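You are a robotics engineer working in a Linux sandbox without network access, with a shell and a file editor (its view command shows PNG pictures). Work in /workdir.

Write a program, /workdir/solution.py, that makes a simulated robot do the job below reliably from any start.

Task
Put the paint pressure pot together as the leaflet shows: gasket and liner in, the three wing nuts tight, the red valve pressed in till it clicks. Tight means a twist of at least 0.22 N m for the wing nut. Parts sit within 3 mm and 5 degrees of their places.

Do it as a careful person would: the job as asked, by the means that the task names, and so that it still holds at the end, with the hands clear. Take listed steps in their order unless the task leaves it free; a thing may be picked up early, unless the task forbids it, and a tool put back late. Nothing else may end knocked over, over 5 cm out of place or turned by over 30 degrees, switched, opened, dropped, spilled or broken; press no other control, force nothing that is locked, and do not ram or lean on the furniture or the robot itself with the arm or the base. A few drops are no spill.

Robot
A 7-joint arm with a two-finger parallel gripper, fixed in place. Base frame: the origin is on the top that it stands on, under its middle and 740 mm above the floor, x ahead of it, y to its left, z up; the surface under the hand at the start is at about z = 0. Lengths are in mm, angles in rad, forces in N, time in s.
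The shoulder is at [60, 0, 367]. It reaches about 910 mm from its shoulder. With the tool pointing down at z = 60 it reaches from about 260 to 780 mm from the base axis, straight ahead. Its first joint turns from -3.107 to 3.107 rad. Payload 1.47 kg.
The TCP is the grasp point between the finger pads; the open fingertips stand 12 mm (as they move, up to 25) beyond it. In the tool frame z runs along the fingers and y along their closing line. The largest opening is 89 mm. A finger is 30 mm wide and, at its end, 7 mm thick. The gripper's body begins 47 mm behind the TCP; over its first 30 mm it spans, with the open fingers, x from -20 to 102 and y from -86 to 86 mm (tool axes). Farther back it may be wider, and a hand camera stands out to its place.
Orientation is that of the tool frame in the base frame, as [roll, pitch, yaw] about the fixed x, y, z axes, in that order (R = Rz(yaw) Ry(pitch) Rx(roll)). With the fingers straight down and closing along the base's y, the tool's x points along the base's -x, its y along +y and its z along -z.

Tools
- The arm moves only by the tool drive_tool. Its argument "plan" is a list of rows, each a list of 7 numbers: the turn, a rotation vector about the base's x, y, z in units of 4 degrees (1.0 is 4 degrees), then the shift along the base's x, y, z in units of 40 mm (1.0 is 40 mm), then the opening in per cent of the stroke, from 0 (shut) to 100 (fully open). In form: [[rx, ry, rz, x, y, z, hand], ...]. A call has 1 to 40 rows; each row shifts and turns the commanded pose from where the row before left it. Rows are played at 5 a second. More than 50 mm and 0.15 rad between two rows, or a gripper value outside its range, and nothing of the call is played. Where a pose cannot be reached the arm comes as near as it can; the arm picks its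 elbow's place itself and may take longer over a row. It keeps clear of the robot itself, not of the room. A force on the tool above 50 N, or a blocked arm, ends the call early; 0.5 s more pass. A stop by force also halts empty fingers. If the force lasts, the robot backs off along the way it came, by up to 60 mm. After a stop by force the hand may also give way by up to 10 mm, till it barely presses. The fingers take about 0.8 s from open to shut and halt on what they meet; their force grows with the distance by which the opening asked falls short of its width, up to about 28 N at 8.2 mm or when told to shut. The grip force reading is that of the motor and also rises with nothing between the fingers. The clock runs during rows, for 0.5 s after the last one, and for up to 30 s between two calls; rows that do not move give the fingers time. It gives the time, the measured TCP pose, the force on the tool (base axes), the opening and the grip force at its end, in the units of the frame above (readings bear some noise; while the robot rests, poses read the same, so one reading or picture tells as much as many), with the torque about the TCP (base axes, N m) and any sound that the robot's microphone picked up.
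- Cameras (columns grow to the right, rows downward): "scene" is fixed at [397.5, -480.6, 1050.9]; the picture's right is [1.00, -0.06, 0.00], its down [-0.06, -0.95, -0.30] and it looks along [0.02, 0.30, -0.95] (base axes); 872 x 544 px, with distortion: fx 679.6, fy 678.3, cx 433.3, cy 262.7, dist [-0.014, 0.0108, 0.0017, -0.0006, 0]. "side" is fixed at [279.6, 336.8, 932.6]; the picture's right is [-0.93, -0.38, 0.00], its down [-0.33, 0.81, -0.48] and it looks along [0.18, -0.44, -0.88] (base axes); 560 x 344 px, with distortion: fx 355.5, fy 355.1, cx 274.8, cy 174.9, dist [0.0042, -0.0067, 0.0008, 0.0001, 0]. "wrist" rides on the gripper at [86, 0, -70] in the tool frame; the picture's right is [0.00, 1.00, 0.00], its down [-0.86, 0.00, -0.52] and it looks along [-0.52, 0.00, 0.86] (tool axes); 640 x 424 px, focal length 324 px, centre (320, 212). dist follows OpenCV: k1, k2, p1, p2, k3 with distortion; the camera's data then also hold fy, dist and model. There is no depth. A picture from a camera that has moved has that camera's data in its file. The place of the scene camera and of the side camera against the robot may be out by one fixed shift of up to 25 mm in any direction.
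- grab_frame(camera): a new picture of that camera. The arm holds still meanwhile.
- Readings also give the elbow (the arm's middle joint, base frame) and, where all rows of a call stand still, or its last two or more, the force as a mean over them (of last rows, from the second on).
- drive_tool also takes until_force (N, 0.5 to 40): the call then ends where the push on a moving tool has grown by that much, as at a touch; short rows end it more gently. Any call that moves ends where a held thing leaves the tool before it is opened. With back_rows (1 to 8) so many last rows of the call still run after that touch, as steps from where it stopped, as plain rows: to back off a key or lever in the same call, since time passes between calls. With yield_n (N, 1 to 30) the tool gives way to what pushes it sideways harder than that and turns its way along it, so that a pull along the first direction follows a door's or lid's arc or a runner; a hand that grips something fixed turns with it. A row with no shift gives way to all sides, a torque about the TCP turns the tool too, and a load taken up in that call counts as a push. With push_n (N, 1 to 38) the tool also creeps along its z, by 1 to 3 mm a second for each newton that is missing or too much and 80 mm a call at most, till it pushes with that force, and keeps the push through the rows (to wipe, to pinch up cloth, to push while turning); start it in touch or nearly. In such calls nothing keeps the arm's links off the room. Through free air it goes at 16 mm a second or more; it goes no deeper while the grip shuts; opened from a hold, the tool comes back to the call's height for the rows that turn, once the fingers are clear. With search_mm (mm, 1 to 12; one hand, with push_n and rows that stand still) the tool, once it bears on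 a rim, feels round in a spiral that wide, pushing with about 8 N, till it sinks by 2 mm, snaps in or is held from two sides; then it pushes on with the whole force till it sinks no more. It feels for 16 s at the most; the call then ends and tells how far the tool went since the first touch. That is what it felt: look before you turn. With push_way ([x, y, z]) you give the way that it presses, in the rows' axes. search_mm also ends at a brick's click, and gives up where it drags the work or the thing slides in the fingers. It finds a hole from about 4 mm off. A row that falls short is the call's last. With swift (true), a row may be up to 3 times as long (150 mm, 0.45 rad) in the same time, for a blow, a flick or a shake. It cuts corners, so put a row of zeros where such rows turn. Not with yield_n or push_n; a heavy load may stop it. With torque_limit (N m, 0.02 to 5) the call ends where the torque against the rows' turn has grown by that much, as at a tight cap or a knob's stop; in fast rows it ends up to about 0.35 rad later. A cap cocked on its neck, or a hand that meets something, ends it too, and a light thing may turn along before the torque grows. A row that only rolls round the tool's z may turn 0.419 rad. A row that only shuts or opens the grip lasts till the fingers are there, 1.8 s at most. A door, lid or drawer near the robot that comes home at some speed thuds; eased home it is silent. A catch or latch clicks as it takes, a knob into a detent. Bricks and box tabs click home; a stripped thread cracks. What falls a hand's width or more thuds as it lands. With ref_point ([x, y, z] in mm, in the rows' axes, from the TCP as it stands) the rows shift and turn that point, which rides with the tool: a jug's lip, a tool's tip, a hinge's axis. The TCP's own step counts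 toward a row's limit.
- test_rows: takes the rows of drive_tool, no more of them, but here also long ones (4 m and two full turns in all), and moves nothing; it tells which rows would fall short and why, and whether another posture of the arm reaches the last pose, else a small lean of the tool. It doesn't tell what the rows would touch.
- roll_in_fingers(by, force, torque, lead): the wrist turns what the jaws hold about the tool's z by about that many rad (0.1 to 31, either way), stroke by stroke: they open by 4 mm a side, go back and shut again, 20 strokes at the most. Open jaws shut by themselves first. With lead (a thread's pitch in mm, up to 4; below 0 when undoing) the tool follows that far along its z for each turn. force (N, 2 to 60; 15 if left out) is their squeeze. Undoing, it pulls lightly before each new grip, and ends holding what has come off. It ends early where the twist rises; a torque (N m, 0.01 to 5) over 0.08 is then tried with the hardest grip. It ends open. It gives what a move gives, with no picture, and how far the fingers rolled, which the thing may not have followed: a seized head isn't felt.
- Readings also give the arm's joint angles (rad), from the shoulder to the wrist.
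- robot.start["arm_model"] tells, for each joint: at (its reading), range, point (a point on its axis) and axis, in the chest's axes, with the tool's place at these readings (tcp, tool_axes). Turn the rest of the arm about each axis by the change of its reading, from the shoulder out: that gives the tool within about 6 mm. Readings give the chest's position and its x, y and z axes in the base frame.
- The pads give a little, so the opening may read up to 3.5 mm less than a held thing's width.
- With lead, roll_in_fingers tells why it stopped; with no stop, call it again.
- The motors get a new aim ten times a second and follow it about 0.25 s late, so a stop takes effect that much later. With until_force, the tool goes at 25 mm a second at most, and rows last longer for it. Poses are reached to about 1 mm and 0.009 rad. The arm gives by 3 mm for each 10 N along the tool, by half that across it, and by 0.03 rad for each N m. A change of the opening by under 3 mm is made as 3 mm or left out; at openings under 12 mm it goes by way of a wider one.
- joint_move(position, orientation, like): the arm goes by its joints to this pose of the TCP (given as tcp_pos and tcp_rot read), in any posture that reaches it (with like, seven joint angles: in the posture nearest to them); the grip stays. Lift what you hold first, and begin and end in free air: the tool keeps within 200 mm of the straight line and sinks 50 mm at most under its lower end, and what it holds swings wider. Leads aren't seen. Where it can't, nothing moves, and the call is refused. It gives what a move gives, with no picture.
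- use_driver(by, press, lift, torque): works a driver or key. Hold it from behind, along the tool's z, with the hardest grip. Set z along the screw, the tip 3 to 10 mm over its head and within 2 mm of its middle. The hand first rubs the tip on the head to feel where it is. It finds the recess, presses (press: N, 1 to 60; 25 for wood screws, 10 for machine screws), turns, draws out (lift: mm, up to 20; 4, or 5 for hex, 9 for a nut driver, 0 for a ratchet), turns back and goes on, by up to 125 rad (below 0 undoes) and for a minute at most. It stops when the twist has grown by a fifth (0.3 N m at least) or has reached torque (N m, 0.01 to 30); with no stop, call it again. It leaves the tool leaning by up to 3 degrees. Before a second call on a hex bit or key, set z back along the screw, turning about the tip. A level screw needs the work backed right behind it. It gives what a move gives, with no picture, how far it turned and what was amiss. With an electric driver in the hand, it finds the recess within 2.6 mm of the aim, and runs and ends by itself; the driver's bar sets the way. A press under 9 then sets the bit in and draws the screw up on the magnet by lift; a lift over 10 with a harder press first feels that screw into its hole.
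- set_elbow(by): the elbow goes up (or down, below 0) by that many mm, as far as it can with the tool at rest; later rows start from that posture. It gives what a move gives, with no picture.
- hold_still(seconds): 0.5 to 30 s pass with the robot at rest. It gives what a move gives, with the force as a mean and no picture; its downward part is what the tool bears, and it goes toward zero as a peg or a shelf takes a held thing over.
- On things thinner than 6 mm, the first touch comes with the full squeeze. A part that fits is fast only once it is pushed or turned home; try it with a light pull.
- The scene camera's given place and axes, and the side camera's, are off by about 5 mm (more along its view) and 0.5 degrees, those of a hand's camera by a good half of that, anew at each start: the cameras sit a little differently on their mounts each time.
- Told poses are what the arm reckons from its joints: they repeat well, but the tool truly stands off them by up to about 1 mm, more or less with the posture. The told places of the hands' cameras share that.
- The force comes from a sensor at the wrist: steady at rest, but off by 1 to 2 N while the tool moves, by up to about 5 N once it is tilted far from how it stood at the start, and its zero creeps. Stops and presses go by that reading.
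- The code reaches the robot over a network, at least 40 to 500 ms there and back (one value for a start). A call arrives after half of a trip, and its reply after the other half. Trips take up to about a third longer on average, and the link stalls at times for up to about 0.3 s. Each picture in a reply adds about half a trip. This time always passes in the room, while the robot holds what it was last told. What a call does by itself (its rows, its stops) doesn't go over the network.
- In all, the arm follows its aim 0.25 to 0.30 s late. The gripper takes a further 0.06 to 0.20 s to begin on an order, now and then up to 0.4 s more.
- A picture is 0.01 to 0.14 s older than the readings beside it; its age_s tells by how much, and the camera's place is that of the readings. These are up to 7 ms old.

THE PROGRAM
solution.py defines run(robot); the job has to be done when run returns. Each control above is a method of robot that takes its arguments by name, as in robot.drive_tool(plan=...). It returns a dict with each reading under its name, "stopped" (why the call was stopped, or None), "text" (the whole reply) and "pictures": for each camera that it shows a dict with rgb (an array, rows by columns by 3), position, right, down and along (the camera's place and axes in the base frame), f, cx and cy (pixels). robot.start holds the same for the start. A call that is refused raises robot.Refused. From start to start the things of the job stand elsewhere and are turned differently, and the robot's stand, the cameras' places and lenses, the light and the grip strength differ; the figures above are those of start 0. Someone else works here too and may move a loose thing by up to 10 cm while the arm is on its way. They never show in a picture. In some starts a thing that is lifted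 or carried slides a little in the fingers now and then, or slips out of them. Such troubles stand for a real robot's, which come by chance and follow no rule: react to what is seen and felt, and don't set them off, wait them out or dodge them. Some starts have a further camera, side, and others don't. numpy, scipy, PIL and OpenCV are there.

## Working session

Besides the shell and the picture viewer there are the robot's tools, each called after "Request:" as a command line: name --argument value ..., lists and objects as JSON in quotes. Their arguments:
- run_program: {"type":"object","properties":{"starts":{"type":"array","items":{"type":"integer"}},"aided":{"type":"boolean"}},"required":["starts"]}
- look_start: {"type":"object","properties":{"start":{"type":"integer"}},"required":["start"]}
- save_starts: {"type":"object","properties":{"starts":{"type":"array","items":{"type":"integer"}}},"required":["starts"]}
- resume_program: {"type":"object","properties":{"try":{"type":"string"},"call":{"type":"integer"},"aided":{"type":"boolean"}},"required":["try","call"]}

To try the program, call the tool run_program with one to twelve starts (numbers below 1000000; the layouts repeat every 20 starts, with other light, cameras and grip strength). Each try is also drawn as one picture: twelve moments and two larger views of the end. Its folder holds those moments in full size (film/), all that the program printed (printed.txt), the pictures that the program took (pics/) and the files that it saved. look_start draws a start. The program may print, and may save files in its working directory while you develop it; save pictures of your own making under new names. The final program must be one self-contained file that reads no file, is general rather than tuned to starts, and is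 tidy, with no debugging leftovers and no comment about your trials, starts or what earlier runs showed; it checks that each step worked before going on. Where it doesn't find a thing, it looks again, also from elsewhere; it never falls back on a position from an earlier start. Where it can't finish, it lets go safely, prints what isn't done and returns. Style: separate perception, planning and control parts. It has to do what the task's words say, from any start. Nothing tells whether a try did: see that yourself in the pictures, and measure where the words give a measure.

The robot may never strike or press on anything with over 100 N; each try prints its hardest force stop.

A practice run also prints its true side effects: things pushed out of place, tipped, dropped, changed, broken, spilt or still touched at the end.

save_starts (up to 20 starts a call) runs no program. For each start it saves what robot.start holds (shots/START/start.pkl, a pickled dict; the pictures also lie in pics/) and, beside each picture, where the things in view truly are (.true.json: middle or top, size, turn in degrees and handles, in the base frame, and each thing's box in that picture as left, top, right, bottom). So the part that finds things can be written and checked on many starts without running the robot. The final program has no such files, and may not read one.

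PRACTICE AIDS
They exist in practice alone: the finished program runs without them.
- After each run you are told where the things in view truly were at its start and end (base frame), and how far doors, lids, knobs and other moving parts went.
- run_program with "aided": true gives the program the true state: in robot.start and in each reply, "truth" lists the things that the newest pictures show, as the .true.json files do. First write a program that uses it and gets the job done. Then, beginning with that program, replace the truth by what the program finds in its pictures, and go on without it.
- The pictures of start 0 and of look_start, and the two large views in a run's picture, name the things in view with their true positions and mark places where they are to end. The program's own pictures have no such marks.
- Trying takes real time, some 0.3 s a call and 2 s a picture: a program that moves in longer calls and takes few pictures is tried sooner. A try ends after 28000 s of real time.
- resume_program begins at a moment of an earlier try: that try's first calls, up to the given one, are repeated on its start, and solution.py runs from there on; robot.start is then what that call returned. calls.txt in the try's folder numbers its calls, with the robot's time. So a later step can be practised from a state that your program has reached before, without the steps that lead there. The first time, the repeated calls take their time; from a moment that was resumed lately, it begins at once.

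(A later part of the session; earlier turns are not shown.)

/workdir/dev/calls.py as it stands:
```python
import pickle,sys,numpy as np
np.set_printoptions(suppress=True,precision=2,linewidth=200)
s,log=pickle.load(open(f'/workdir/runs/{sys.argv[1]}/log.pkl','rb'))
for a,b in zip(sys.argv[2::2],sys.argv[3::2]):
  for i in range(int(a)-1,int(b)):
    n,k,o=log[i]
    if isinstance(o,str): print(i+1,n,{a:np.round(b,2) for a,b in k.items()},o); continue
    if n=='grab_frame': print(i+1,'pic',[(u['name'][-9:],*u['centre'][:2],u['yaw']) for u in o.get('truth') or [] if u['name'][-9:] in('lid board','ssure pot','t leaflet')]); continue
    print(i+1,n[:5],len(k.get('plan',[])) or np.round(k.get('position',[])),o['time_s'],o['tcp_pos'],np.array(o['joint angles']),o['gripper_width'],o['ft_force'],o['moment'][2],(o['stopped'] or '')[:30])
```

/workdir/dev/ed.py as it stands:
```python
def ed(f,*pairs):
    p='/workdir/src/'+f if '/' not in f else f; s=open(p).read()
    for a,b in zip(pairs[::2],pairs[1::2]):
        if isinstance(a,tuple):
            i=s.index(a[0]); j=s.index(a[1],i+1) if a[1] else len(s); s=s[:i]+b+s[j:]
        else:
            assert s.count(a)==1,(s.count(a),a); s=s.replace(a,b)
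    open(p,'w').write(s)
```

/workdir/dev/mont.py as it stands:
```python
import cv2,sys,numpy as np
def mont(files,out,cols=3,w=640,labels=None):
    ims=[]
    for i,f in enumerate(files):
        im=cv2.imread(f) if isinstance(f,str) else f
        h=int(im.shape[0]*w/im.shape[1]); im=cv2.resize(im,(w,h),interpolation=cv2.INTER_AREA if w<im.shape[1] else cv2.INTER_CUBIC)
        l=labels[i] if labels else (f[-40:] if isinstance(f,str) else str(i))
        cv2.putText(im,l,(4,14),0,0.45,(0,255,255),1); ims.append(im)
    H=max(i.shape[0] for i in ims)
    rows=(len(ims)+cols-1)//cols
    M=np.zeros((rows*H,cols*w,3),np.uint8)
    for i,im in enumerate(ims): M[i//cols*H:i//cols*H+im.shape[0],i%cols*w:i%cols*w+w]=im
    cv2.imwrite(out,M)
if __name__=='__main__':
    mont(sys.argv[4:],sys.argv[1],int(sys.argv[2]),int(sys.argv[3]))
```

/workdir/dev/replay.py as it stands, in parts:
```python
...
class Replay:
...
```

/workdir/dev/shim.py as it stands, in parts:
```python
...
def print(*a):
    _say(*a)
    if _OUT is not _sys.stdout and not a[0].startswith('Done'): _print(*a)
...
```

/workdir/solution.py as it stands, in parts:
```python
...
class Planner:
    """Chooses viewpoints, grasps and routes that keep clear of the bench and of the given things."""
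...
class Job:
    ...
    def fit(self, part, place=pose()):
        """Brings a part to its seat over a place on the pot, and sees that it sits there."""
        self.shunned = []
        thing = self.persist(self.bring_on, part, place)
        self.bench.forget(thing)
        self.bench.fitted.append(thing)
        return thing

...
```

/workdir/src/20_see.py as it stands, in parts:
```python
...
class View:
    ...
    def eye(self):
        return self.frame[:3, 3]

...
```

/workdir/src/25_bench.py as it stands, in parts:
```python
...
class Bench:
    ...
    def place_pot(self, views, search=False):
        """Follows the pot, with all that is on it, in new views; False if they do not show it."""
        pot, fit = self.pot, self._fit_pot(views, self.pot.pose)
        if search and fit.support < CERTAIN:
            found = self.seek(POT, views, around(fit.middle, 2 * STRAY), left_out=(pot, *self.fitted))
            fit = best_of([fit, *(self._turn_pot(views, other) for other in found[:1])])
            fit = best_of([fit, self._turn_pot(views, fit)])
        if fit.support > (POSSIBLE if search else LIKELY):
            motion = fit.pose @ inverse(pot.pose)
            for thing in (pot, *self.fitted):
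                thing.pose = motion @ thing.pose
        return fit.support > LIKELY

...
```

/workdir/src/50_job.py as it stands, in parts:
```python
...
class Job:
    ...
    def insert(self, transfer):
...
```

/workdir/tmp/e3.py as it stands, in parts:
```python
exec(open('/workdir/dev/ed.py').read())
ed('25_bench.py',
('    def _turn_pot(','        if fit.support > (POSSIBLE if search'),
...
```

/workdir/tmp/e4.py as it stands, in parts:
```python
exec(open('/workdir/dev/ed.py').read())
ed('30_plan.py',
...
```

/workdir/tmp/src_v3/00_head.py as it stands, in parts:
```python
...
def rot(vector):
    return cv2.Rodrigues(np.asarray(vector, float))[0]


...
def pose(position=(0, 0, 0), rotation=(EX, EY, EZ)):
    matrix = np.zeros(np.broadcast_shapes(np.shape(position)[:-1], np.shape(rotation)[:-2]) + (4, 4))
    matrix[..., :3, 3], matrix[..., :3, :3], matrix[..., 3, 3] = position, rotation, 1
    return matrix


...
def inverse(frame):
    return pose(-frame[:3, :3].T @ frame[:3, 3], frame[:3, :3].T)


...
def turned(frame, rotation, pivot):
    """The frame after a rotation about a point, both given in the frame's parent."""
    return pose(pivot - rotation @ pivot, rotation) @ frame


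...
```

Request:
run_program --starts '[63,67,77,80,81,82,83,84,85,86,87,88]' --aided true

```text
start 63: the program ran to its end; ended at 1343 s after 702 calls; force stops 5, the hardest at 50 N; side effects: none; picture: runs/026_start63/film.png
truly, at the start (base frame, mm): blue pressure pot middle [441.0, -26.0, 68.0], turned -119.0 degrees; black gasket middle [224.0, 196.0, 20.0], turned -66.0 degrees; white liner cup middle [389.0, 144.0, 49.0], turned 98.0 degrees; pot lid middle [646.0, -145.0, 68.0], turned -26.0 degrees; red relief valve middle [411.0, -255.0, 20.0], turned -163.0 degrees; wing nut middle [603.0, -400.0, 12.0], turned -70.0 degrees; wing nut middle [576.0, -279.0, 20.0], turned 55.0 degrees; wing nut middle [625.0, -314.0, 20.0], turned -163.0 degrees
truly, at the end (base frame, mm): blue pressure pot middle [440.0, -13.0, 68.0], turned -122.0 degrees; black gasket middle [440.0, -13.0, 94.0], turned -45.0 degrees; white liner cup middle [440.0, -14.0, 64.0], turned 70.0 degrees; pot lid middle [441.0, -3.0, 89.0], turned -2.0 degrees; red relief valve middle [396.0, -126.0, 10.0], turned 149.0 degrees; wing nut middle [490.0, -44.0, 130.0], turned -118.0 degrees; wing nut middle [389.0, -41.0, 130.0], turned -25.0 degrees; wing nut middle [442.0, 45.0, 130.0], turned 172.0 degrees; paint pot leaflet middle [641.0, 206.0, 133.0], turned -50.0 degrees; gasket board middle [266.0, 214.0, 9.0], turned -66.0 degrees
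Trying again: the wing nut has moved.
Trying again: the arm finds no clear way.
Trying again: the valve slipped out of the fingers.
Trying again: the arm finds no clear way.
Trying again: the pot is not where it was.
Trying again: the arm finds no clear way.
Trying again: the arm finds no clear way.
Trying again: the arm finds no clear way.
Trying again: the valve slipped out of the fingers.
Trying again: the arm finds no clear way.
Stopped, as 9 attempts did not do it. Not done: the valve.

start 67: the program ran to its end; ended at 1878 s after 885 calls; force stops 0; side effects: none; picture: runs/026_start67/film.png
truly, at the start (base frame, mm): blue pressure pot middle [468.0, 135.0, 68.0], turned -13.0 degrees; black gasket middle [180.0, 196.0, 20.0], turned -33.0 degrees; white liner cup middle [259.0, 312.0, 54.0], turned -91.0 degrees; pot lid middle [766.0, 277.0, 50.0], turned 144.0 degrees; red relief valve middle [542.0, 16.0, 20.0], turned 164.0 degrees; wing nut middle [853.0, 50.0, 12.0], turned 164.0 degrees; wing nut middle [711.0, 117.0, 20.0], turned 101.0 degrees; wing nut middle [759.0, 62.0, 12.0], turned 78.0 degrees; paint pot leaflet middle [394.0, 489.0, 133.0], turned -1.0 degrees; gasket board middle [205.0, 234.0, 9.0], turned -33.0 degrees
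truly, at the end (base frame, mm): blue pressure pot middle [468.0, 135.0, 68.0], turned -13.0 degrees; black gasket middle [468.0, 135.0, 94.0], turned 169.0 degrees; white liner cup middle [468.0, 136.0, 64.0], turned -138.0 degrees; pot lid middle [476.0, 128.0, 89.0], turned -133.0 degrees; red relief valve middle [520.0, -79.0, 10.0], turned -59.0 degrees; wing nut middle [481.0, 192.0, 130.0], turned -160.0 degrees; wing nut middle [412.0, 119.0, 130.0], turned 116.0 degrees; wing nut middle [510.0, 96.0, 130.0], turned 15.0 degrees
Trying again: the arm finds no clear way.
Trying again: the pot is not where it was.
Trying again: the pot is not where it was.
Trying again: the pot is not where it was.
Trying again: the pot is not where it was.
Trying again: the pot is not where it was.
Trying again: the pot is not where it was.
Trying again: the pot is not where it was.
Trying again: the pot is not where it was.
Trying again: the pot is not where it was.
Stopped, as 9 attempts did not do it. Not done: the valve.

start 77: the program ran to its end; ended at 1745 s after 775 calls; force stops 0; side effects: none; picture: runs/026_start77/film.png
truly, at the start (base frame, mm): blue pressure pot middle [441.0, -120.0, 68.0], turned 143.0 degrees; black gasket middle [194.0, 140.0, 20.0], turned -9.0 degrees; white liner cup middle [425.0, 91.0, 46.0], turned -101.0 degrees; pot lid middle [663.0, -192.0, 70.0], turned -45.0 degrees; red relief valve middle [726.0, -125.0, 20.0], turned 62.0 degrees; wing nut middle [840.0, -263.0, 12.0], turned 55.0 degrees; wing nut middle [554.0, -303.0, 20.0], turned 165.0 degrees; wing nut middle [623.0, -326.0, 20.0], turned 20.0 degrees; paint pot leaflet middle [658.0, 202.0, 133.0], turned -44.0 degrees; gasket board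 middle [201.0, 185.0, 9.0], turned -9.0 degrees
truly, at the end (base frame, mm): blue pressure pot middle [440.0, -121.0, 68.0], turned 142.0 degrees; black gasket middle [441.0, -120.0, 94.0], turned -36.0 degrees; white liner cup middle [441.0, -121.0, 64.0], turned -138.0 degrees; pot lid middle [449.0, -122.0, 89.0], turned -98.0 degrees; red relief valve middle [484.0, 100.0, 10.0], turned 147.0 degrees; wing nut middle [498.0, -128.0, 130.0], turned 67.0 degrees; wing nut middle [405.0, -166.0, 130.0], turned 119.0 degrees; wing nut middle [418.0, -67.0, 130.0], turned -64.0 degrees; paint pot leaflet middle [658.0, 202.0, 133.0], turned -44.0 degrees; lid board middle [629.0, -226.0, 39.0], turned -45.0 degrees
Trying again: the gasket slipped out of the fingers.
Trying again: the valve slipped out of the fingers.
Trying again: the pot is not where it was.
Trying again: the pot is not where it was.
Trying again: the pot is not where it was.
Trying again: the pot is not where it was.
Trying again: the pot is not where it was.
Trying again: the fingers missed the valve.
Trying again: the pot is not where it was.
Trying again: the valve slipped out of the fingers.
Stopped, as 9 attempts did not do it. Not done: the valve.

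start 80: the program ran to its end; ended at 1675 s after 788 calls; force stops 0; side effects: none; picture: runs/026_start80/film.png
truly, at the start (base frame, mm): blue pressure pot middle [475.0, -151.0, 68.0], turned -3.0 degrees; black gasket middle [283.0, 136.0, 20.0], turned -57.0 degrees; white liner cup middle [305.0, -96.0, 46.0], turned 152.0 degrees; pot lid middle [713.0, -247.0, 70.0], turned -32.0 degrees; red relief valve middle [568.0, -270.0, 20.0], turned 96.0 degrees; wing nut middle [779.0, -320.0, 20.0], turned 147.0 degrees; wing nut middle [643.0, -335.0, 20.0], turned -160.0 degrees; wing nut middle [704.0, -386.0, 20.0], turned 33.0 degrees
truly, at the end (base frame, mm): blue pressure pot middle [475.0, -151.0, 68.0], turned -3.0 degrees; black gasket middle [475.0, -151.0, 94.0], turned -55.0 degrees; white liner cup middle [475.0, -151.0, 64.0], turned 148.0 degrees; pot lid middle [476.0, -141.0, 89.0], turned -3.0 degrees; red relief valve middle [401.0, -419.0, 10.0], turned 30.0 degrees; wing nut middle [478.0, -93.0, 130.0], turned 97.0 degrees; wing nut middle [423.0, -177.0, 130.0], turned 111.0 degrees; wing nut middle [523.0, -182.0, 130.0], turned 29.0 degrees
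Trying again: a wing nut is not to be seen on its stud.
Trying again: the pot is not where it was.
Trying again: the pot is not where it was.
Trying again: the pot is not where it was.
Trying again: the pot is not where it was.
Trying again: the pot is not where it was.
Trying again: the pot is not where it was.
Trying again: the pot is not where it was.
Trying again: the pot is not where it was.
Trying again: the pot is not where it was.
Stopped, as 9 attempts did not do it. Not done: the valve.

start 81: the program ran to its end; ended at 484 s after 266 calls; force stops 0; side effects: none; picture: runs/026_start81/film.png
truly, at the start (base frame, mm): blue pressure pot middle [395.0, -88.0, 68.0], turned 38.0 degrees; black gasket middle [189.0, 110.0, 20.0], turned -33.0 degrees; white liner cup middle [251.0, 237.0, 54.0], turned -122.0 degrees; pot lid middle [602.0, -215.0, 70.0], turned 136.0 degrees; red relief valve middle [369.0, -255.0, 20.0], turned 70.0 degrees; wing nut middle [274.0, -42.0, 12.0], turned -13.0 degrees; wing nut middle [496.0, -337.0, 12.0], turned -126.0 degrees; wing nut middle [527.0, -371.0, 12.0], turned -155.0 degrees; paint pot leaflet middle [588.0, 178.0, 133.0], turned -38.0 degrees
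truly, at the end (base frame, mm): blue pressure pot middle [394.0, -88.0, 68.0], turned 39.0 degrees; black gasket middle [394.0, -88.0, 95.0], turned -20.0 degrees; white liner cup middle [395.0, -88.0, 64.0], turned -170.0 degrees; pot lid middle [391.0, -98.0, 89.0], turned 159.0 degrees; red relief valve middle [369.0, -255.0, 20.0], turned 70.0 degrees; wing nut middle [274.0, -42.0, 12.0], turned -13.0 degrees; wing nut middle [358.0, -43.0, 131.0], turned 172.0 degrees; wing nut middle [527.0, -371.0, 12.0], turned -155.0 degrees; lid board middle [586.0, -218.0, 39.0], turned -48.0 degrees
Trying again: the arm finds no clear way.
Trying again: the arm finds no clear way.
Trying again: the arm finds no clear way.
Trying again: the arm finds no clear way.
Trying again: the arm finds no clear way.
Trying again: the arm finds no clear way.
Trying again: the arm finds no clear way.
Trying again: the arm finds no clear way.
Trying again: the arm finds no clear way.
Stopped, as 9 attempts did not do it. Not done: the wing nuts, the valve.

start 82: the program ran to its end; ended at 1488 s after 733 calls; force stops 1, the hardest at 50 N; side effects: none; picture: runs/026_start82/film.png
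truly, at the start (base frame, mm): blue pressure pot middle [453.0, 333.0, 68.0], turned -11.0 degrees; black gasket middle [143.0, 275.0, 20.0], turned -6.0 degrees; white liner cup middle [336.0, 181.0, 46.0], turned 65.0 degrees; pot lid middle [693.0, 327.0, 70.0], turned -9.0 degrees; red relief valve middle [538.0, 219.0, 20.0], turned -106.0 degrees; wing nut middle [593.0, 306.0, 20.0], turned -122.0 degrees; wing nut middle [693.0, 171.0, 20.0], turned 97.0 degrees; wing nut middle [742.0, 223.0, 20.0], turned 46.0 degrees; gasket board middle [147.0, 319.0, 9.0], turned -6.0 degrees; pegging leaflet middle [205.0, 619.0, 843.0], turned 0.0 degrees
truly, at the end (base frame, mm): blue pressure pot middle [452.0, 333.0, 68.0], turned -11.0 degrees; black gasket middle [452.0, 333.0, 94.0], turned 53.0 degrees; white liner cup middle [451.0, 332.0, 64.0], turned 69.0 degrees; pot lid middle [454.0, 342.0, 89.0], turned -11.0 degrees; red relief valve middle [596.0, -6.0, 10.0], turned 1.0 degrees; wing nut middle [495.0, 294.0, 130.0], turned -169.0 degrees; wing nut middle [397.0, 314.0, 130.0], turned -11.0 degrees; wing nut middle [463.0, 390.0, 130.0], turned -5.0 degrees; lid board middle [686.0, 279.0, 39.0], turned -9.0 degrees
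Trying again: the arm finds no clear way.
Trying again: the arm finds no clear way.
Trying again: the arm finds no clear way.
Trying again: the arm finds no clear way.
Trying again: the arm finds no clear way.
Trying again: the arm finds no clear way.
Trying again: the arm finds no clear way.
Trying again: the arm finds no clear way.
Trying again: the arm finds no clear way.
Stopped, as 9 attempts did not do it. Not done: the valve.

start 83: the program ran to its end; ended at 1582 s after 823 calls; force stops 0; side effects: none; picture: runs/026_start83/film.png
truly, at the start (base frame, mm): blue pressure pot middle [441.0, -26.0, 68.0], turned -119.0 degrees; black gasket middle [224.0, 196.0, 20.0], turned -66.0 degrees; white liner cup middle [389.0, 144.0, 49.0], turned 98.0 degrees; pot lid middle [646.0, -145.0, 68.0], turned -26.0 degrees; red relief valve middle [411.0, -255.0, 20.0], turned -163.0 degrees; wing nut middle [603.0, -400.0, 12.0], turned -70.0 degrees; wing nut middle [576.0, -279.0, 20.0], turned 55.0 degrees; wing nut middle [625.0, -314.0, 20.0], turned -163.0 degrees
truly, at the end (base frame, mm): blue pressure pot middle [439.0, -26.0, 68.0], turned -120.0 degrees; black gasket middle [439.0, -27.0, 94.0], turned 168.0 degrees; white liner cup middle [439.0, -26.0, 64.0], turned 71.0 degrees; pot lid middle [439.0, -17.0, 89.0], turned 0.0 degrees; red relief valve middle [360.0, -363.0, 10.0], turned -119.0 degrees; wing nut middle [439.0, 32.0, 130.0], turned -21.0 degrees; wing nut middle [388.0, -55.0, 130.0], turned -49.0 degrees; wing nut middle [489.0, -56.0, 130.0], turned 142.0 degrees; lid board middle [629.0, -226.0, 39.0], turned -45.0 degrees
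Trying again: a wing nut is not to be seen on its stud.
Trying again: a wing nut is not to be seen on its stud.
Trying again: a wing nut is not to be seen on its stud.
Trying again: a wing nut is not to be seen on its stud.
Trying again: a wing nut is not to be seen on its stud.
Trying again: a wing nut is not to be seen on its stud.
Trying again: the pot is not where it was.
Trying again: the pot is not where it was.
Trying again: the pot is not where it was.
Trying again: the pot is not where it was.
Trying again: the pot is not where it was.
Trying again: the pot is not where it was.
Trying again: the pot is not where it was.
Trying again: the pot is not where it was.
Trying again: the pot is not where it was.
Stopped, as 9 attempts did not do it. Not done: the valve.

start 84: the program ran to its end; ended at 1214 s after 524 calls; force stops 0; side effects: none; picture: runs/026_start84/film.png
truly, at the start (base frame, mm): blue pressure pot middle [491.0, 100.0, 68.0], turned -87.0 degrees; black gasket middle [184.0, 144.0, 20.0], turned 5.0 degrees; white liner cup middle [335.0, 128.0, 46.0], turned -43.0 degrees; pot lid middle [764.0, 204.0, 70.0], turned -5.0 degrees; red relief valve middle [679.0, 261.0, 28.0], turned 156.0 degrees; wing nut middle [560.0, 277.0, 12.0], turned 62.0 degrees; wing nut middle [739.0, 18.0, 12.0], turned 145.0 degrees; wing nut middle [818.0, 76.0, 20.0], turned 60.0 degrees
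truly, at the end (base frame, mm): blue pressure pot middle [491.0, 101.0, 68.0], turned -88.0 degrees; black gasket middle [490.0, 100.0, 94.0], turned -9.0 degrees; white liner cup middle [490.0, 101.0, 64.0], turned -74.0 degrees; pot lid middle [484.0, 109.0, 89.0], turned 32.0 degrees; red relief valve middle [490.0, 100.0, 157.0], turned -175.0 degrees; wing nut middle [549.0, 103.0, 130.0], turned -20.0 degrees; wing nut middle [464.0, 49.0, 130.0], turned 101.0 degrees; wing nut middle [460.0, 150.0, 130.0], turned -70.0 degrees; paint pot leaflet middle [513.0, 429.0, 133.0], turned -1.0 degrees; lid board middle [759.0, 157.0, 39.0], turned -5.0 degrees
Trying again: the liner has moved.
Stopped, as no valve is to be seen. Not done: the valve.

start 85: the program ran to its end; ended at 1611 s after 792 calls; force stops 0; side effects: none; picture: runs/026_start85/film.png
truly, at the start (base frame, mm): blue pressure pot middle [425.0, -80.0, 68.0], turned 5.0 degrees; black gasket middle [237.0, 134.0, 20.0], turned -43.0 degrees; white liner cup middle [502.0, 90.0, 46.0], turned -125.0 degrees; pot lid middle [699.0, -228.0, 70.0], turned -45.0 degrees; red relief valve middle [774.0, -357.0, 20.0], turned 82.0 degrees; wing nut middle [483.0, -230.0, 12.0], turned 8.0 degrees; wing nut middle [612.0, -315.0, 20.0], turned 55.0 degrees; wing nut middle [658.0, -361.0, 20.0], turned 20.0 degrees; gasket board middle [267.0, 167.0, 9.0], turned -43.0 degrees
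truly, at the end (base frame, mm): blue pressure pot middle [425.0, -79.0, 68.0], turned 4.0 degrees; black gasket middle [425.0, -80.0, 94.0], turned -178.0 degrees; white liner cup middle [425.0, -80.0, 64.0], turned -161.0 degrees; pot lid middle [424.0, -69.0, 89.0], turned 4.0 degrees; red relief valve middle [369.0, -351.0, 10.0], turned 58.0 degrees; wing nut middle [477.0, -105.0, 130.0], turned -45.0 degrees; wing nut middle [421.0, -21.0, 130.0], turned -55.0 degrees; wing nut middle [377.0, -112.0, 130.0], turned -5.0 degrees; lid board middle [665.0, -262.0, 39.0], turned -45.0 degrees
Trying again: the pot is not where it was.
Trying again: the pot is not where it was.
Trying again: the pot is not where it was.
Trying again: the pot is not where it was.
Trying again: the pot is not where it was.
Trying again: the pot is not where it was.
Trying again: the pot is not where it was.
Trying again: the pot is not where it was.
Trying again: the pot is not where it was.
Stopped, as 9 attempts did not do it. Not done: the valve.

start 86: the program ran to its end; ended at 1688 s after 836 calls; force stops 0; side effects: none; picture: runs/026_start86/film.png
truly, at the start (base frame, mm): blue pressure pot middle [424.0, -162.0, 68.0], turned -34.0 degrees; black gasket middle [223.0, 95.0, 20.0], turned -47.0 degrees; white liner cup middle [324.0, -41.0, 46.0], turned 120.0 degrees; pot lid middle [681.0, -276.0, 70.0], turned -51.0 degrees; red relief valve middle [769.0, -347.0, 20.0], turned -45.0 degrees; wing nut middle [606.0, -148.0, 12.0], turned 29.0 degrees; wing nut middle [591.0, -368.0, 20.0], turned 160.0 degrees; wing nut middle [628.0, -405.0, 20.0], turned 14.0 degrees; gasket board middle [256.0, 126.0, 9.0], turned -47.0 degrees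; paint pot leaflet middle [701.0, 97.0, 133.0], turned -46.0 degrees
truly, at the end (base frame, mm): blue pressure pot middle [424.0, -163.0, 68.0], turned -34.0 degrees; black gasket middle [424.0, -163.0, 94.0], turned 132.0 degrees; white liner cup middle [424.0, -163.0, 64.0], turned 122.0 degrees; pot lid middle [429.0, -155.0, 89.0], turned -34.0 degrees; red relief valve middle [317.0, -421.0, 10.0], turned -150.0 degrees; wing nut middle [456.0, -115.0, 130.0], turned -54.0 degrees; wing nut middle [366.0, -158.0, 130.0], turned 112.0 degrees; wing nut middle [449.0, -215.0, 130.0], turned -63.0 degrees
Trying again: the wing nut has moved.
Trying again: the pot is not where it was.
Trying again: the pot is not where it was.
Trying again: the pot is not where it was.
Trying again: the pot is not where it was.
Trying again: the pot is not where it was.
Trying again: the pot is not where it was.
Trying again: the pot is not where it was.
Trying again: the pot is not where it was.
Trying again: the pot is not where it was.
Stopped, as 9 attempts did not do it. Not done: the valve.

start 87: the program ran to its end; ended at 1808 s after 816 calls; force stops 0; side effects: none; picture: runs/026_start87/film.png
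truly, at the start (base frame, mm): blue pressure pot middle [468.0, 135.0, 68.0], turned -13.0 degrees; black gasket middle [180.0, 196.0, 20.0], turned -33.0 degrees; white liner cup middle [259.0, 312.0, 54.0], turned -91.0 degrees; pot lid middle [766.0, 277.0, 50.0], turned 144.0 degrees; red relief valve middle [542.0, 16.0, 20.0], turned 164.0 degrees; wing nut middle [853.0, 50.0, 12.0], turned 164.0 degrees; wing nut middle [711.0, 117.0, 20.0], turned 101.0 degrees; wing nut middle [759.0, 62.0, 12.0], turned 78.0 degrees
truly, at the end (base frame, mm): blue pressure pot middle [468.0, 134.0, 68.0], turned -13.0 degrees; black gasket middle [468.0, 135.0, 94.0], turned 53.0 degrees; white liner cup middle [468.0, 134.0, 64.0], turned -140.0 degrees; pot lid middle [476.0, 127.0, 89.0], turned -133.0 degrees; red relief valve middle [518.0, -109.0, 10.0], turned 58.0 degrees; wing nut middle [510.0, 94.0, 130.0], turned -155.0 degrees; wing nut middle [412.0, 118.0, 130.0], turned 100.0 degrees; wing nut middle [481.0, 191.0, 130.0], turned -18.0 degrees
Trying again: the pot is not where it was.
Trying again: the pot is not where it was.
Trying again: the pot is not where it was.
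Trying again: the pot is not where it was.
Trying again: the pot is not where it was.
Trying again: the pot is not where it was.
Trying again: the pot is not where it was.
Trying again: the pot is not where it was.
Trying again: the pot is not where it was.
Stopped, as 9 attempts did not do it. Not done: the valve.

start 88: the program ran to its end; ended at 1596 s after 844 calls; force stops 0; side effects: none; picture: runs/026_start88/film.png
truly, at the start (base frame, mm): blue pressure pot middle [332.0, -11.0, 68.0], turned -88.0 degrees; black gasket middle [181.0, 148.0, 20.0], turned -51.0 degrees; white liner cup middle [282.0, 293.0, 50.0], turned -2.0 degrees; pot lid middle [628.0, -157.0, 70.0], turned -45.0 degrees; red relief valve middle [613.0, -15.0, 20.0], turned -128.0 degrees; wing nut middle [627.0, -374.0, 12.0], turned 51.0 degrees; wing nut middle [559.0, -226.0, 20.0], turned -27.0 degrees; wing nut middle [608.0, -280.0, 20.0], turned -22.0 degrees; paint pot leaflet middle [639.0, 230.0, 133.0], turned -42.0 degrees; gasket board middle [216.0, 176.0, 9.0], turned -51.0 degrees
truly, at the end (base frame, mm): blue pressure pot middle [331.0, -10.0, 68.0], turned -88.0 degrees; black gasket middle [330.0, -10.0, 94.0], turned -154.0 degrees; white liner cup middle [331.0, -11.0, 64.0], turned -55.0 degrees; pot lid middle [340.0, -10.0, 89.0], turned -88.0 degrees; red relief valve middle [163.0, 456.0, 10.0], turned -60.0 degrees; wing nut middle [389.0, -8.0, 130.0], turned -25.0 degrees; wing nut middle [303.0, -61.0, 130.0], turned -47.0 degrees; wing nut middle [300.0, 39.0, 130.0], turned -17.0 degrees; gasket board middle [216.0, 176.0, 9.0], turned -51.0 degrees
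Trying again: the wing nut has moved.
Trying again: the pot is not where it was.
Trying again: the pot is not where it was.
Trying again: the pot is not where it was.
Trying again: the pot is not where it was.
Trying again: the pot is not where it was.
Trying again: the pot is not where it was.
Trying again: the pot is not where it was.
Trying again: the pot is not where it was.
Trying again: the pot is not where it was.
Stopped, as 9 attempts did not do it. Not done: the valve.
```

```bash
cd /workdir; grep -c place_pot runs/026_start85/trace.txt; grep place_pot runs/026_start85/trace.txt | sed 's/  */ /g' | sed -n '25,42p' | cut -c1-140; cat > tmp/t.py <<'E'
import sys; sys.path.insert(0,'/workdir/dev')
from data import *
P=pose((400,50,0),rot([1e-4,2e-4,0.7]))
for i in range(36):
    F=turned(P,rot([0,0,0.003]),P[:3,3]); P=F@inverse(P)@P
    if i%4==3: print(i+1,np.abs(P[:3,:3].T@P[:3,:3]-np.eye(3)).max())
E
python3 tmp/t.py; for s in 63 81 82; do echo == $s; grep -n -m3 -B6 -e 'force stop' -e 'no clear way' -e 'stopped: a force' runs/026_start$s/trace.txt | sed 's/  */ /g' | cut -c1-190 | head -24; done
```

```text
60
[233 472s c62 w717] place_pot True 2v pot [426. -79.8 -0. ] T0.0 Y5 s0.84 | err [ 1. 0.2 -0. ] T0 Y5.0
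[237 477s c65 w726] place_pot True 2v pot [426.2 -79.8 0. ] T0.0 Y5 s0.84 | err [1.2 0.2 0. ] T0 Y5.0
[258 557s c67 w906] place_pot True 2v pot [426.1 -79.7 -0. ] T0.0 Y5 s0.84 | err [1.1 0.3 0.1] T0 Y5.0
[262 565s c69 w914] place_pot True 2v pot [426.4 -79.8 0. ] T0.0 Y5 s0.84 | err [1.4 0.2 0.3] T0 Y5.0
[290 616s c73 w1053] place_pot True 2v pot [426. -79.2 0. ] T0.0 Y5 s0.84 | err [1. 0.8 0.8] T0 Y5.0
[320 670s c76 w1196] place_pot True 2v pot [428.4 -80.3 0. ] T0.1 Y6 s0.84 | err [ 3.4 -0.2 2.3] T0 Y5.0
[348 720s c81 w1296] place_pot False 2v pot [428.4 -80.3 0. ] T0.1 Y6 s0.84 | err [ 3.4 -0.2 2.3] T0 Y5.0
[362 746s c85 w1327] place_pot False 2v pot [428.4 -80.3 0. ] T0.1 Y6 s0.84 | err [ 3.4 -1.2 2.3] T0 Y4.0
[382 775s c88 w1365] place_pot False 2v pot [428.4 -80.3 0. ] T0.1 Y6 s0.84 | err [ 3.4 -1.2 2.3] T0 Y4.0
[407 826s c97 w1419] place_pot False 1v pot [428.4 -80.3 0. ] T0.1 Y6 s0.84 | err [ 3.4 -1.2 2.3] T0 Y4.0
[411 832s c101 w1432] place_pot False 2v pot [428.4 -80.3 0. ] T0.1 Y6 s0.84 | err [ 3.4 -1.2 2.3] T0 Y4.0
[419 847s c105 w1453] place_pot False 4v pot [428.4 -80.3 0. ] T0.1 Y6 s0.84 | err [ 3.4 -1.2 2.3] T0 Y4.0
[450 904s c112 w1514] place_pot False 1v pot [428.4 -80.3 0. ] T0.1 Y6 s0.84 | err [ 3.4 -1.2 2.3] T0 Y4.0
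[454 911s c115 w1534] place_pot False 2v pot [428.4 -80.3 0. ] T0.1 Y6 s0.84 | err [ 3.4 -1.2 2.3] T0 Y4.0
[462 926s c120 w1562] place_pot False 4v pot [428.4 -80.3 0. ] T0.1 Y6 s0.84 | err [ 3.4 -1.2 2.3] T0 Y4.0
[496 991s c126 w1620] place_pot False 1v pot [428.4 -80.3 0. ] T0.1 Y6 s0.84 | err [ 3.4 -1.2 2.3] T0 Y4.0
[500 996s c129 w1629] place_pot False 2v pot [428.4 -80.3 0. ] T0.1 Y6 s0.84 | err [ 3.4 -1.2 2.3] T0 Y4.0
[508 1011s c134 w1655] place_pot False 4v pot [428.4 -80.3 0. ] T0.1 Y6 s0.84 | err [ 3.4 -1.2 2.3] T0 Y4.0
4 6.63405335222591e-15
8 5.33937646431135e-13
12 4.3242625788414186e-11
16 3.5026535906288407e-09
20 2.837149037715289e-07
24 2.2980664335306564e-05
28 0.0018598420944671383
32 0.14110029308809394
36 448.74953985909656
== 63
116-[400 791s c103 w1310] tighten (-1.20:0.00) -0.84!-0.13 -0.82:0.50
117-[400 791s c103 w1310] Done: the wing nuts.
118-[406 798s c104 w1318] place 2v valve [ 411.9 -254.8 0. ] T0.0 Y3 s0.78 | err [0.9 0.2 0. ] T0 Y-163.0
119-[406 798s c106 w1320] to_seat w20 cost 0.23 lean 0/0 tipz 21.0 lift [ 0. 0. 42.] goal [441.1 -25.2 124.5]
120-[412 810s c106 w1328] take w 20.0 f 27.8
121-[421 821s c107 w1342] ! joint_move ['stopped: the force on the tool passed its limit at 50 N (the readings are from after the stop); the commanded pose is now the measured one']
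122:[421 821s c107 w1342] Trying again: the arm finds no clear way.
--
135-[483 935s c129 w1454] ! drive_tool ['out of reach, approached as far as the arm can: row 38 (row 38: joint 7 at its end (1 is at the shoulder); short by 7.0 mm and 0.0 rad)']
136-[484 936s c129 w1454] ! drive_tool ['out of reach, approached as far as the arm can: row 1 (row 1: joint 7 at its end (1 is at the shoulder); short by 7.0 mm and 0.0 rad)']
137-[485 936s c129 w1455] REFUSED joint_move it found no way there; nothing moved
138-[487 943s c129 w1458] REFUSED joint_move it found no way there; nothing moved
139-[489 950s c129 w1461] REFUSED joint_move it found no way there; nothing moved
140-[490 954s c129 w1463] ! drive_tool ['out of reach, approached as far as the arm can: row 17 (row 17: joint 1, 7 at its end (1 is at the shoulder); short by 7.0 mm and 0.0 rad)']
141:[490 954s c129 w1463] Trying again: the arm finds no clear way.
--
154-[549 1063s c145 w1591] move False left [-0.1 -0.6 9.4] F [0.1, 0.0, -0.8]
155-[558 1075s c147 w1603] place 2v valve [ 311.1 -282.7 9.4] T88.8 Y-151 s0.71 | err [ 0.6 -0.2 -0.2] T90 Y28.0
156-[563 1086s c149 w1613] place 4v valve [ 310.7 -282.9 9.9] T90.1 Y-152 s0.72 | err [ 0.1 -0.6 -0.2] T90 Y28.0
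157-[563 1086s c152 w1621] to_seat w20 cost 2.53 lean 50/42 tipz 20.3 lift [ 0. 0. 42.] goal [441.1 -25.2 124.5]
158-[572 1105s c153 w1633] take w 19.6 f 27.9
159-[579 1116s c153 w1645] ! joint_move ['stopped: the force on the tool passed its limit at 50 N (the readings are from after the stop); the commanded pose is now the measured one']
160:[582 1119s c153 w1649] Trying again: the arm finds no clear way.
== 81
61-[142 232s c48 w375] place_pot True 2v pot [394.5 -89.3 -0. ] T0.0 Y38 s0.82 | err [-0.5 -1.3 -0. ] T0 Y38.0
62-[142 232s c48 w376] place 2v wing nut [358.4 -43.6 125.9] T0.0 Y137 s0.74 | err [-0.6 -0.6 -0.5] T0 Y-43.0
63-[163 310s c51 w481] place_pot True 2v pot [394.1 -89.4 -0. ] T0.0 Y39 s0.82 | err [ 0.1 -1.4 -0. ] T0 Y39.0
64-[163 310s c52 w482] place 2v wing nut [358.1 -43.7 119. ] T0.0 Y171 s0.70 | err [ 0.1 -0.7 -0.4] T0 Y172.0
65-[171 323s c54 w497] place 2v wing nut [273.3 -43.4 0. ] T0.0 Y167 s0.78 | err [-0.7 -1.4 -0.4] T0 Y-13.0
66-[171 323s c56 w499] to_seat w18 cost 1.23 lean 10/10 tipz 2.6 lift [ 0. 0. 42.] goal [ 373. -143.4 126.5]
67:[172 328s c59 w506] Trying again: the arm finds no clear way.
68-[182 341s c60 w520] place 2v wing nut [273.5 -43.4 0. ] T0.0 Y167 s0.75 | err [-0.5 -1.4 -0.4] T0 Y-13.0
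69-[182 341s c63 w523] to_seat w18 cost 1.23 lean 10/10 tipz 2.6 lift [ 0. 0. 42.] goal [ 373. -143.4 126.5]
70:[183 346s c65 w529] Trying again: the arm finds no clear way.
71-[193 359s c67 w543] place 2v wing nut [273.4 -43.4 0. ] T0.0 Y167 s0.77 | err [-0.6 -1.4 -0.4] T0 Y-13.0
72-[193 359s c70 w547] to_seat w37 cost 1.27 lean 10/10 tipz 8.1 lift [ 0. 0. 42.] goal [ 373. -143.4 126.5]
73:[194 364s c71 w552] Trying again: the arm finds no clear way.
== 82
110-[385 871s c177 w1496] place 2v wing nut [462.2 389.3 119. ] T0.0 Y-1 s0.65 | err [-0.8 0.3 0.6] T0 Y0.0
111-[395 892s c177 w1521] tighten (0.78:0.00) 1.14!-0.14 1.15:0.25 1.19:0.31 1.22:0.39
112-[395 892s c177 w1521] Done: the wing nuts.
113-[403 903s c179 w1535] place 2v valve [537. 219.1 1. ] T0.0 Y26 s0.69 | err [-1. 0.1 1. ] T0 Y-106.0
114-[403 903s c180 w1538] to_seat w20 cost 0.21 lean 0/0 tipz 21.0 lift [ 0. 0. 42.] goal [451.8 333.4 126.7]
115-[411 920s c181 w1550] take w 20.0 f 28.0
116:[421 933s c181 w1565] Trying again: the arm finds no clear way.
117-[426 938s c182 w1575] see_in_hand d [-0. -0. 1.5] r [ 0.3 -4.1 0.3] w19.6 valve [598.3 10.3 43.3] T3.8 Y-25 s0.12 | err [ 2.7 0.3 -17.8] T21 Y-160.0
118-[437 954s c184 w1590] place 2v valve [596. 5.5 10.1] T90.6 Y119 s0.70 | err [-0.4 0.2 -0.1] T90 Y-79.0
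119-[441 962s c185 w1599] place 4v valve [596.1 5.6 10.2] T90.7 Y-85 s0.73 | err [-0.3 0.3 -0. ] T90 Y-79.0
120-[441 962s c190 w1608] to_seat w20 cost 2.99 lean 11/81 tipz 36.8 lift [ 0. 0. 42.] goal [451.8 333.4 126.7]
121-[447 978s c190 w1618] take w 19.6 f 28.0
122:[458 993s c191 w1632] Trying again: the arm finds no clear way.
123-[464 1002s c192 w1642] see_in_hand d [ 1. -0.1 7.1] r [-0. -7.4 -0.1] w19.6 valve [579.7 11. 49.1] T95.2 Y-178 s0.38 | err [-15.4 1.3 -8.7] T92 Y-86.0
124-[475 1018s c193 w1658] place 2v valve [594.9 10.9 10.5] T90.5 Y92 s0.67 | err [-0.1 -0. 0.3] T90 Y-90.0
125-[479 1026s c195 w1668] place 4v valve [595. 11.5 10.2] T90.6 Y90 s0.71 | err [-0. 0.2 -0.1] T90 Y-90.0
126-[479 1026s c200 w1684] to_seat w20 cost 3.14 lean 1/90 tipz 38.0 lift [ 0. 0. 42.] goal [451.8 333.4 126.7]
127-[484 1042s c200 w1691] take w 20.0 f 28.0
128:[495 1059s c200 w1711] Trying again: the arm finds no clear way.
```

```bash
cd /workdir && cat > tmp/e5.py <<'E'
exec(open('/workdir/dev/ed.py').read())
ed('25_bench.py','''            motion = fit.pose @ inverse(pot.pose)
            for thing in (pot, *self.fitted):
''','''            motion, pot.pose = fit.pose @ inverse(pot.pose), fit.pose
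            for thing in self.fitted:
''')
E
python3 tmp/e5.py; python3 dev/calls.py 026_start81 165 176; cd dev; cat > /workdir/tmp/t.py <<'E'
import sys,os; os.environ['OPENBLAS_NUM_THREADS']='1'; sys.path.insert(0,'/workdir/dev')
from replay import *
import types
run='026_start81'
m=types.ModuleType('sol'); sys.modules['sol']=m
exec(compile(open(f'/workdir/runs/{run}/solution.py').read(),'sol','exec'),m.__dict__)
m._OUT=open('/dev/null','w'); R=Replay(run,200); out=[]
r0=m.Planner.route
def r1(p,j,t,l,rise):
    r=r0(p,j,t,l,rise)
    if not r: out.append((R.i,p.mat,[(x.model.name,x.pose.copy(),x.support) for x in p.things],j,t,l,rise))
    return r
m.Planner.route=r1
try: m.run(R)
except Stop: pass
pickle.dump((R.start,out),open('/workdir/tmp/route81.pkl','wb')); print([o[0] for o in out])
E
python3 /workdir/tmp/t.py
```

```text
165 joint [278.   2.  90.] 317.3 [279.1, 2.0, 90.5] [ 0.28  0.07  0.02  2.84 -0.71  0.69  1.17] 88.9 [0.9, 0.8, 0.8] -0.03 
166 pic [('ssure pot', 394.0, -88.0, 39.0), ('t leaflet', 588.0, 178.0, -38.0), ('lid board', 586.0, -218.0, -48.0)]
167 joint [279.   2. 180.] 318.8 [278.8, 1.9, 180.0] [ 0.33 -0.33  0.04  2.86 -0.46  1.01  0.91] 88.9 [0.9, 0.8, 0.7] -0.04 
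168 joint [247. -31. 168.] 320.2 [246.8, -30.6, 167.5] [-0.21 -0.36  0.    2.88  0.05  0.99  1.43] 88.9 [-0.5, -0.3, -0.1] -0.02 
169 joint [269. -87. 181.] 321.7 [268.8, -87.6, 180.7] [-0.75 -0.38 -0.04  2.91  0.56  0.96  1.95] 88.9 [-0.6, -1.6, -0.5] 0.01 
170 joint [269. -87.  91.] 323.0 [268.5, -87.7, 91.4] [-0.65  0.04 -0.05  2.88  0.89  0.64  1.61] 88.9 [-0.7, -0.8, -0.4] -0.02 
171 pic [('ssure pot', 394.0, -88.0, 39.0), ('lid board', 586.0, -218.0, -48.0), ('t leaflet', 588.0, 178.0, -38.0)]
172 drive 1 327.8 [268.6, -87.7, 91.5] [-0.65  0.04 -0.05  2.88  0.89  0.64  1.61] 35.6 [-0.6, -1.4, -0.6] -0.01 
173 drive 1 331.1 [268.5, -87.7, 91.5] [-0.65  0.04 -0.05  2.88  0.89  0.64  1.61] 44.7 [-0.7, -1.1, -0.3] -0.02 
174 drive 3 332.3 [261.8, -109.2, 130.6] [-0.71 -0.13 -0.12  2.88  0.65  0.78  1.76] 44.7 [-0.3, -1.8, -0.2] 0.02 
175 drive 1 333.7 [261.7, -109.1, 130.4] [-0.71 -0.13 -0.12  2.88  0.64  0.78  1.76] 88.4 [-0.6, -1.3, -0.6] -0.01 
176 joint [269. -87.  91.] 335.3 [268.1, -86.9, 91.1] [-0.63  0.04 -0.07  2.88  0.9   0.64  1.6 ] 88.4 [-0.6, -1.5, -0.5] 0.0 
Trying again: the arm finds no clear way.
Trying again: the arm finds no clear way.
Trying again: the arm finds no clear way.
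[172, 172, 172, 183, 183, 183, 194, 194, 194]
```

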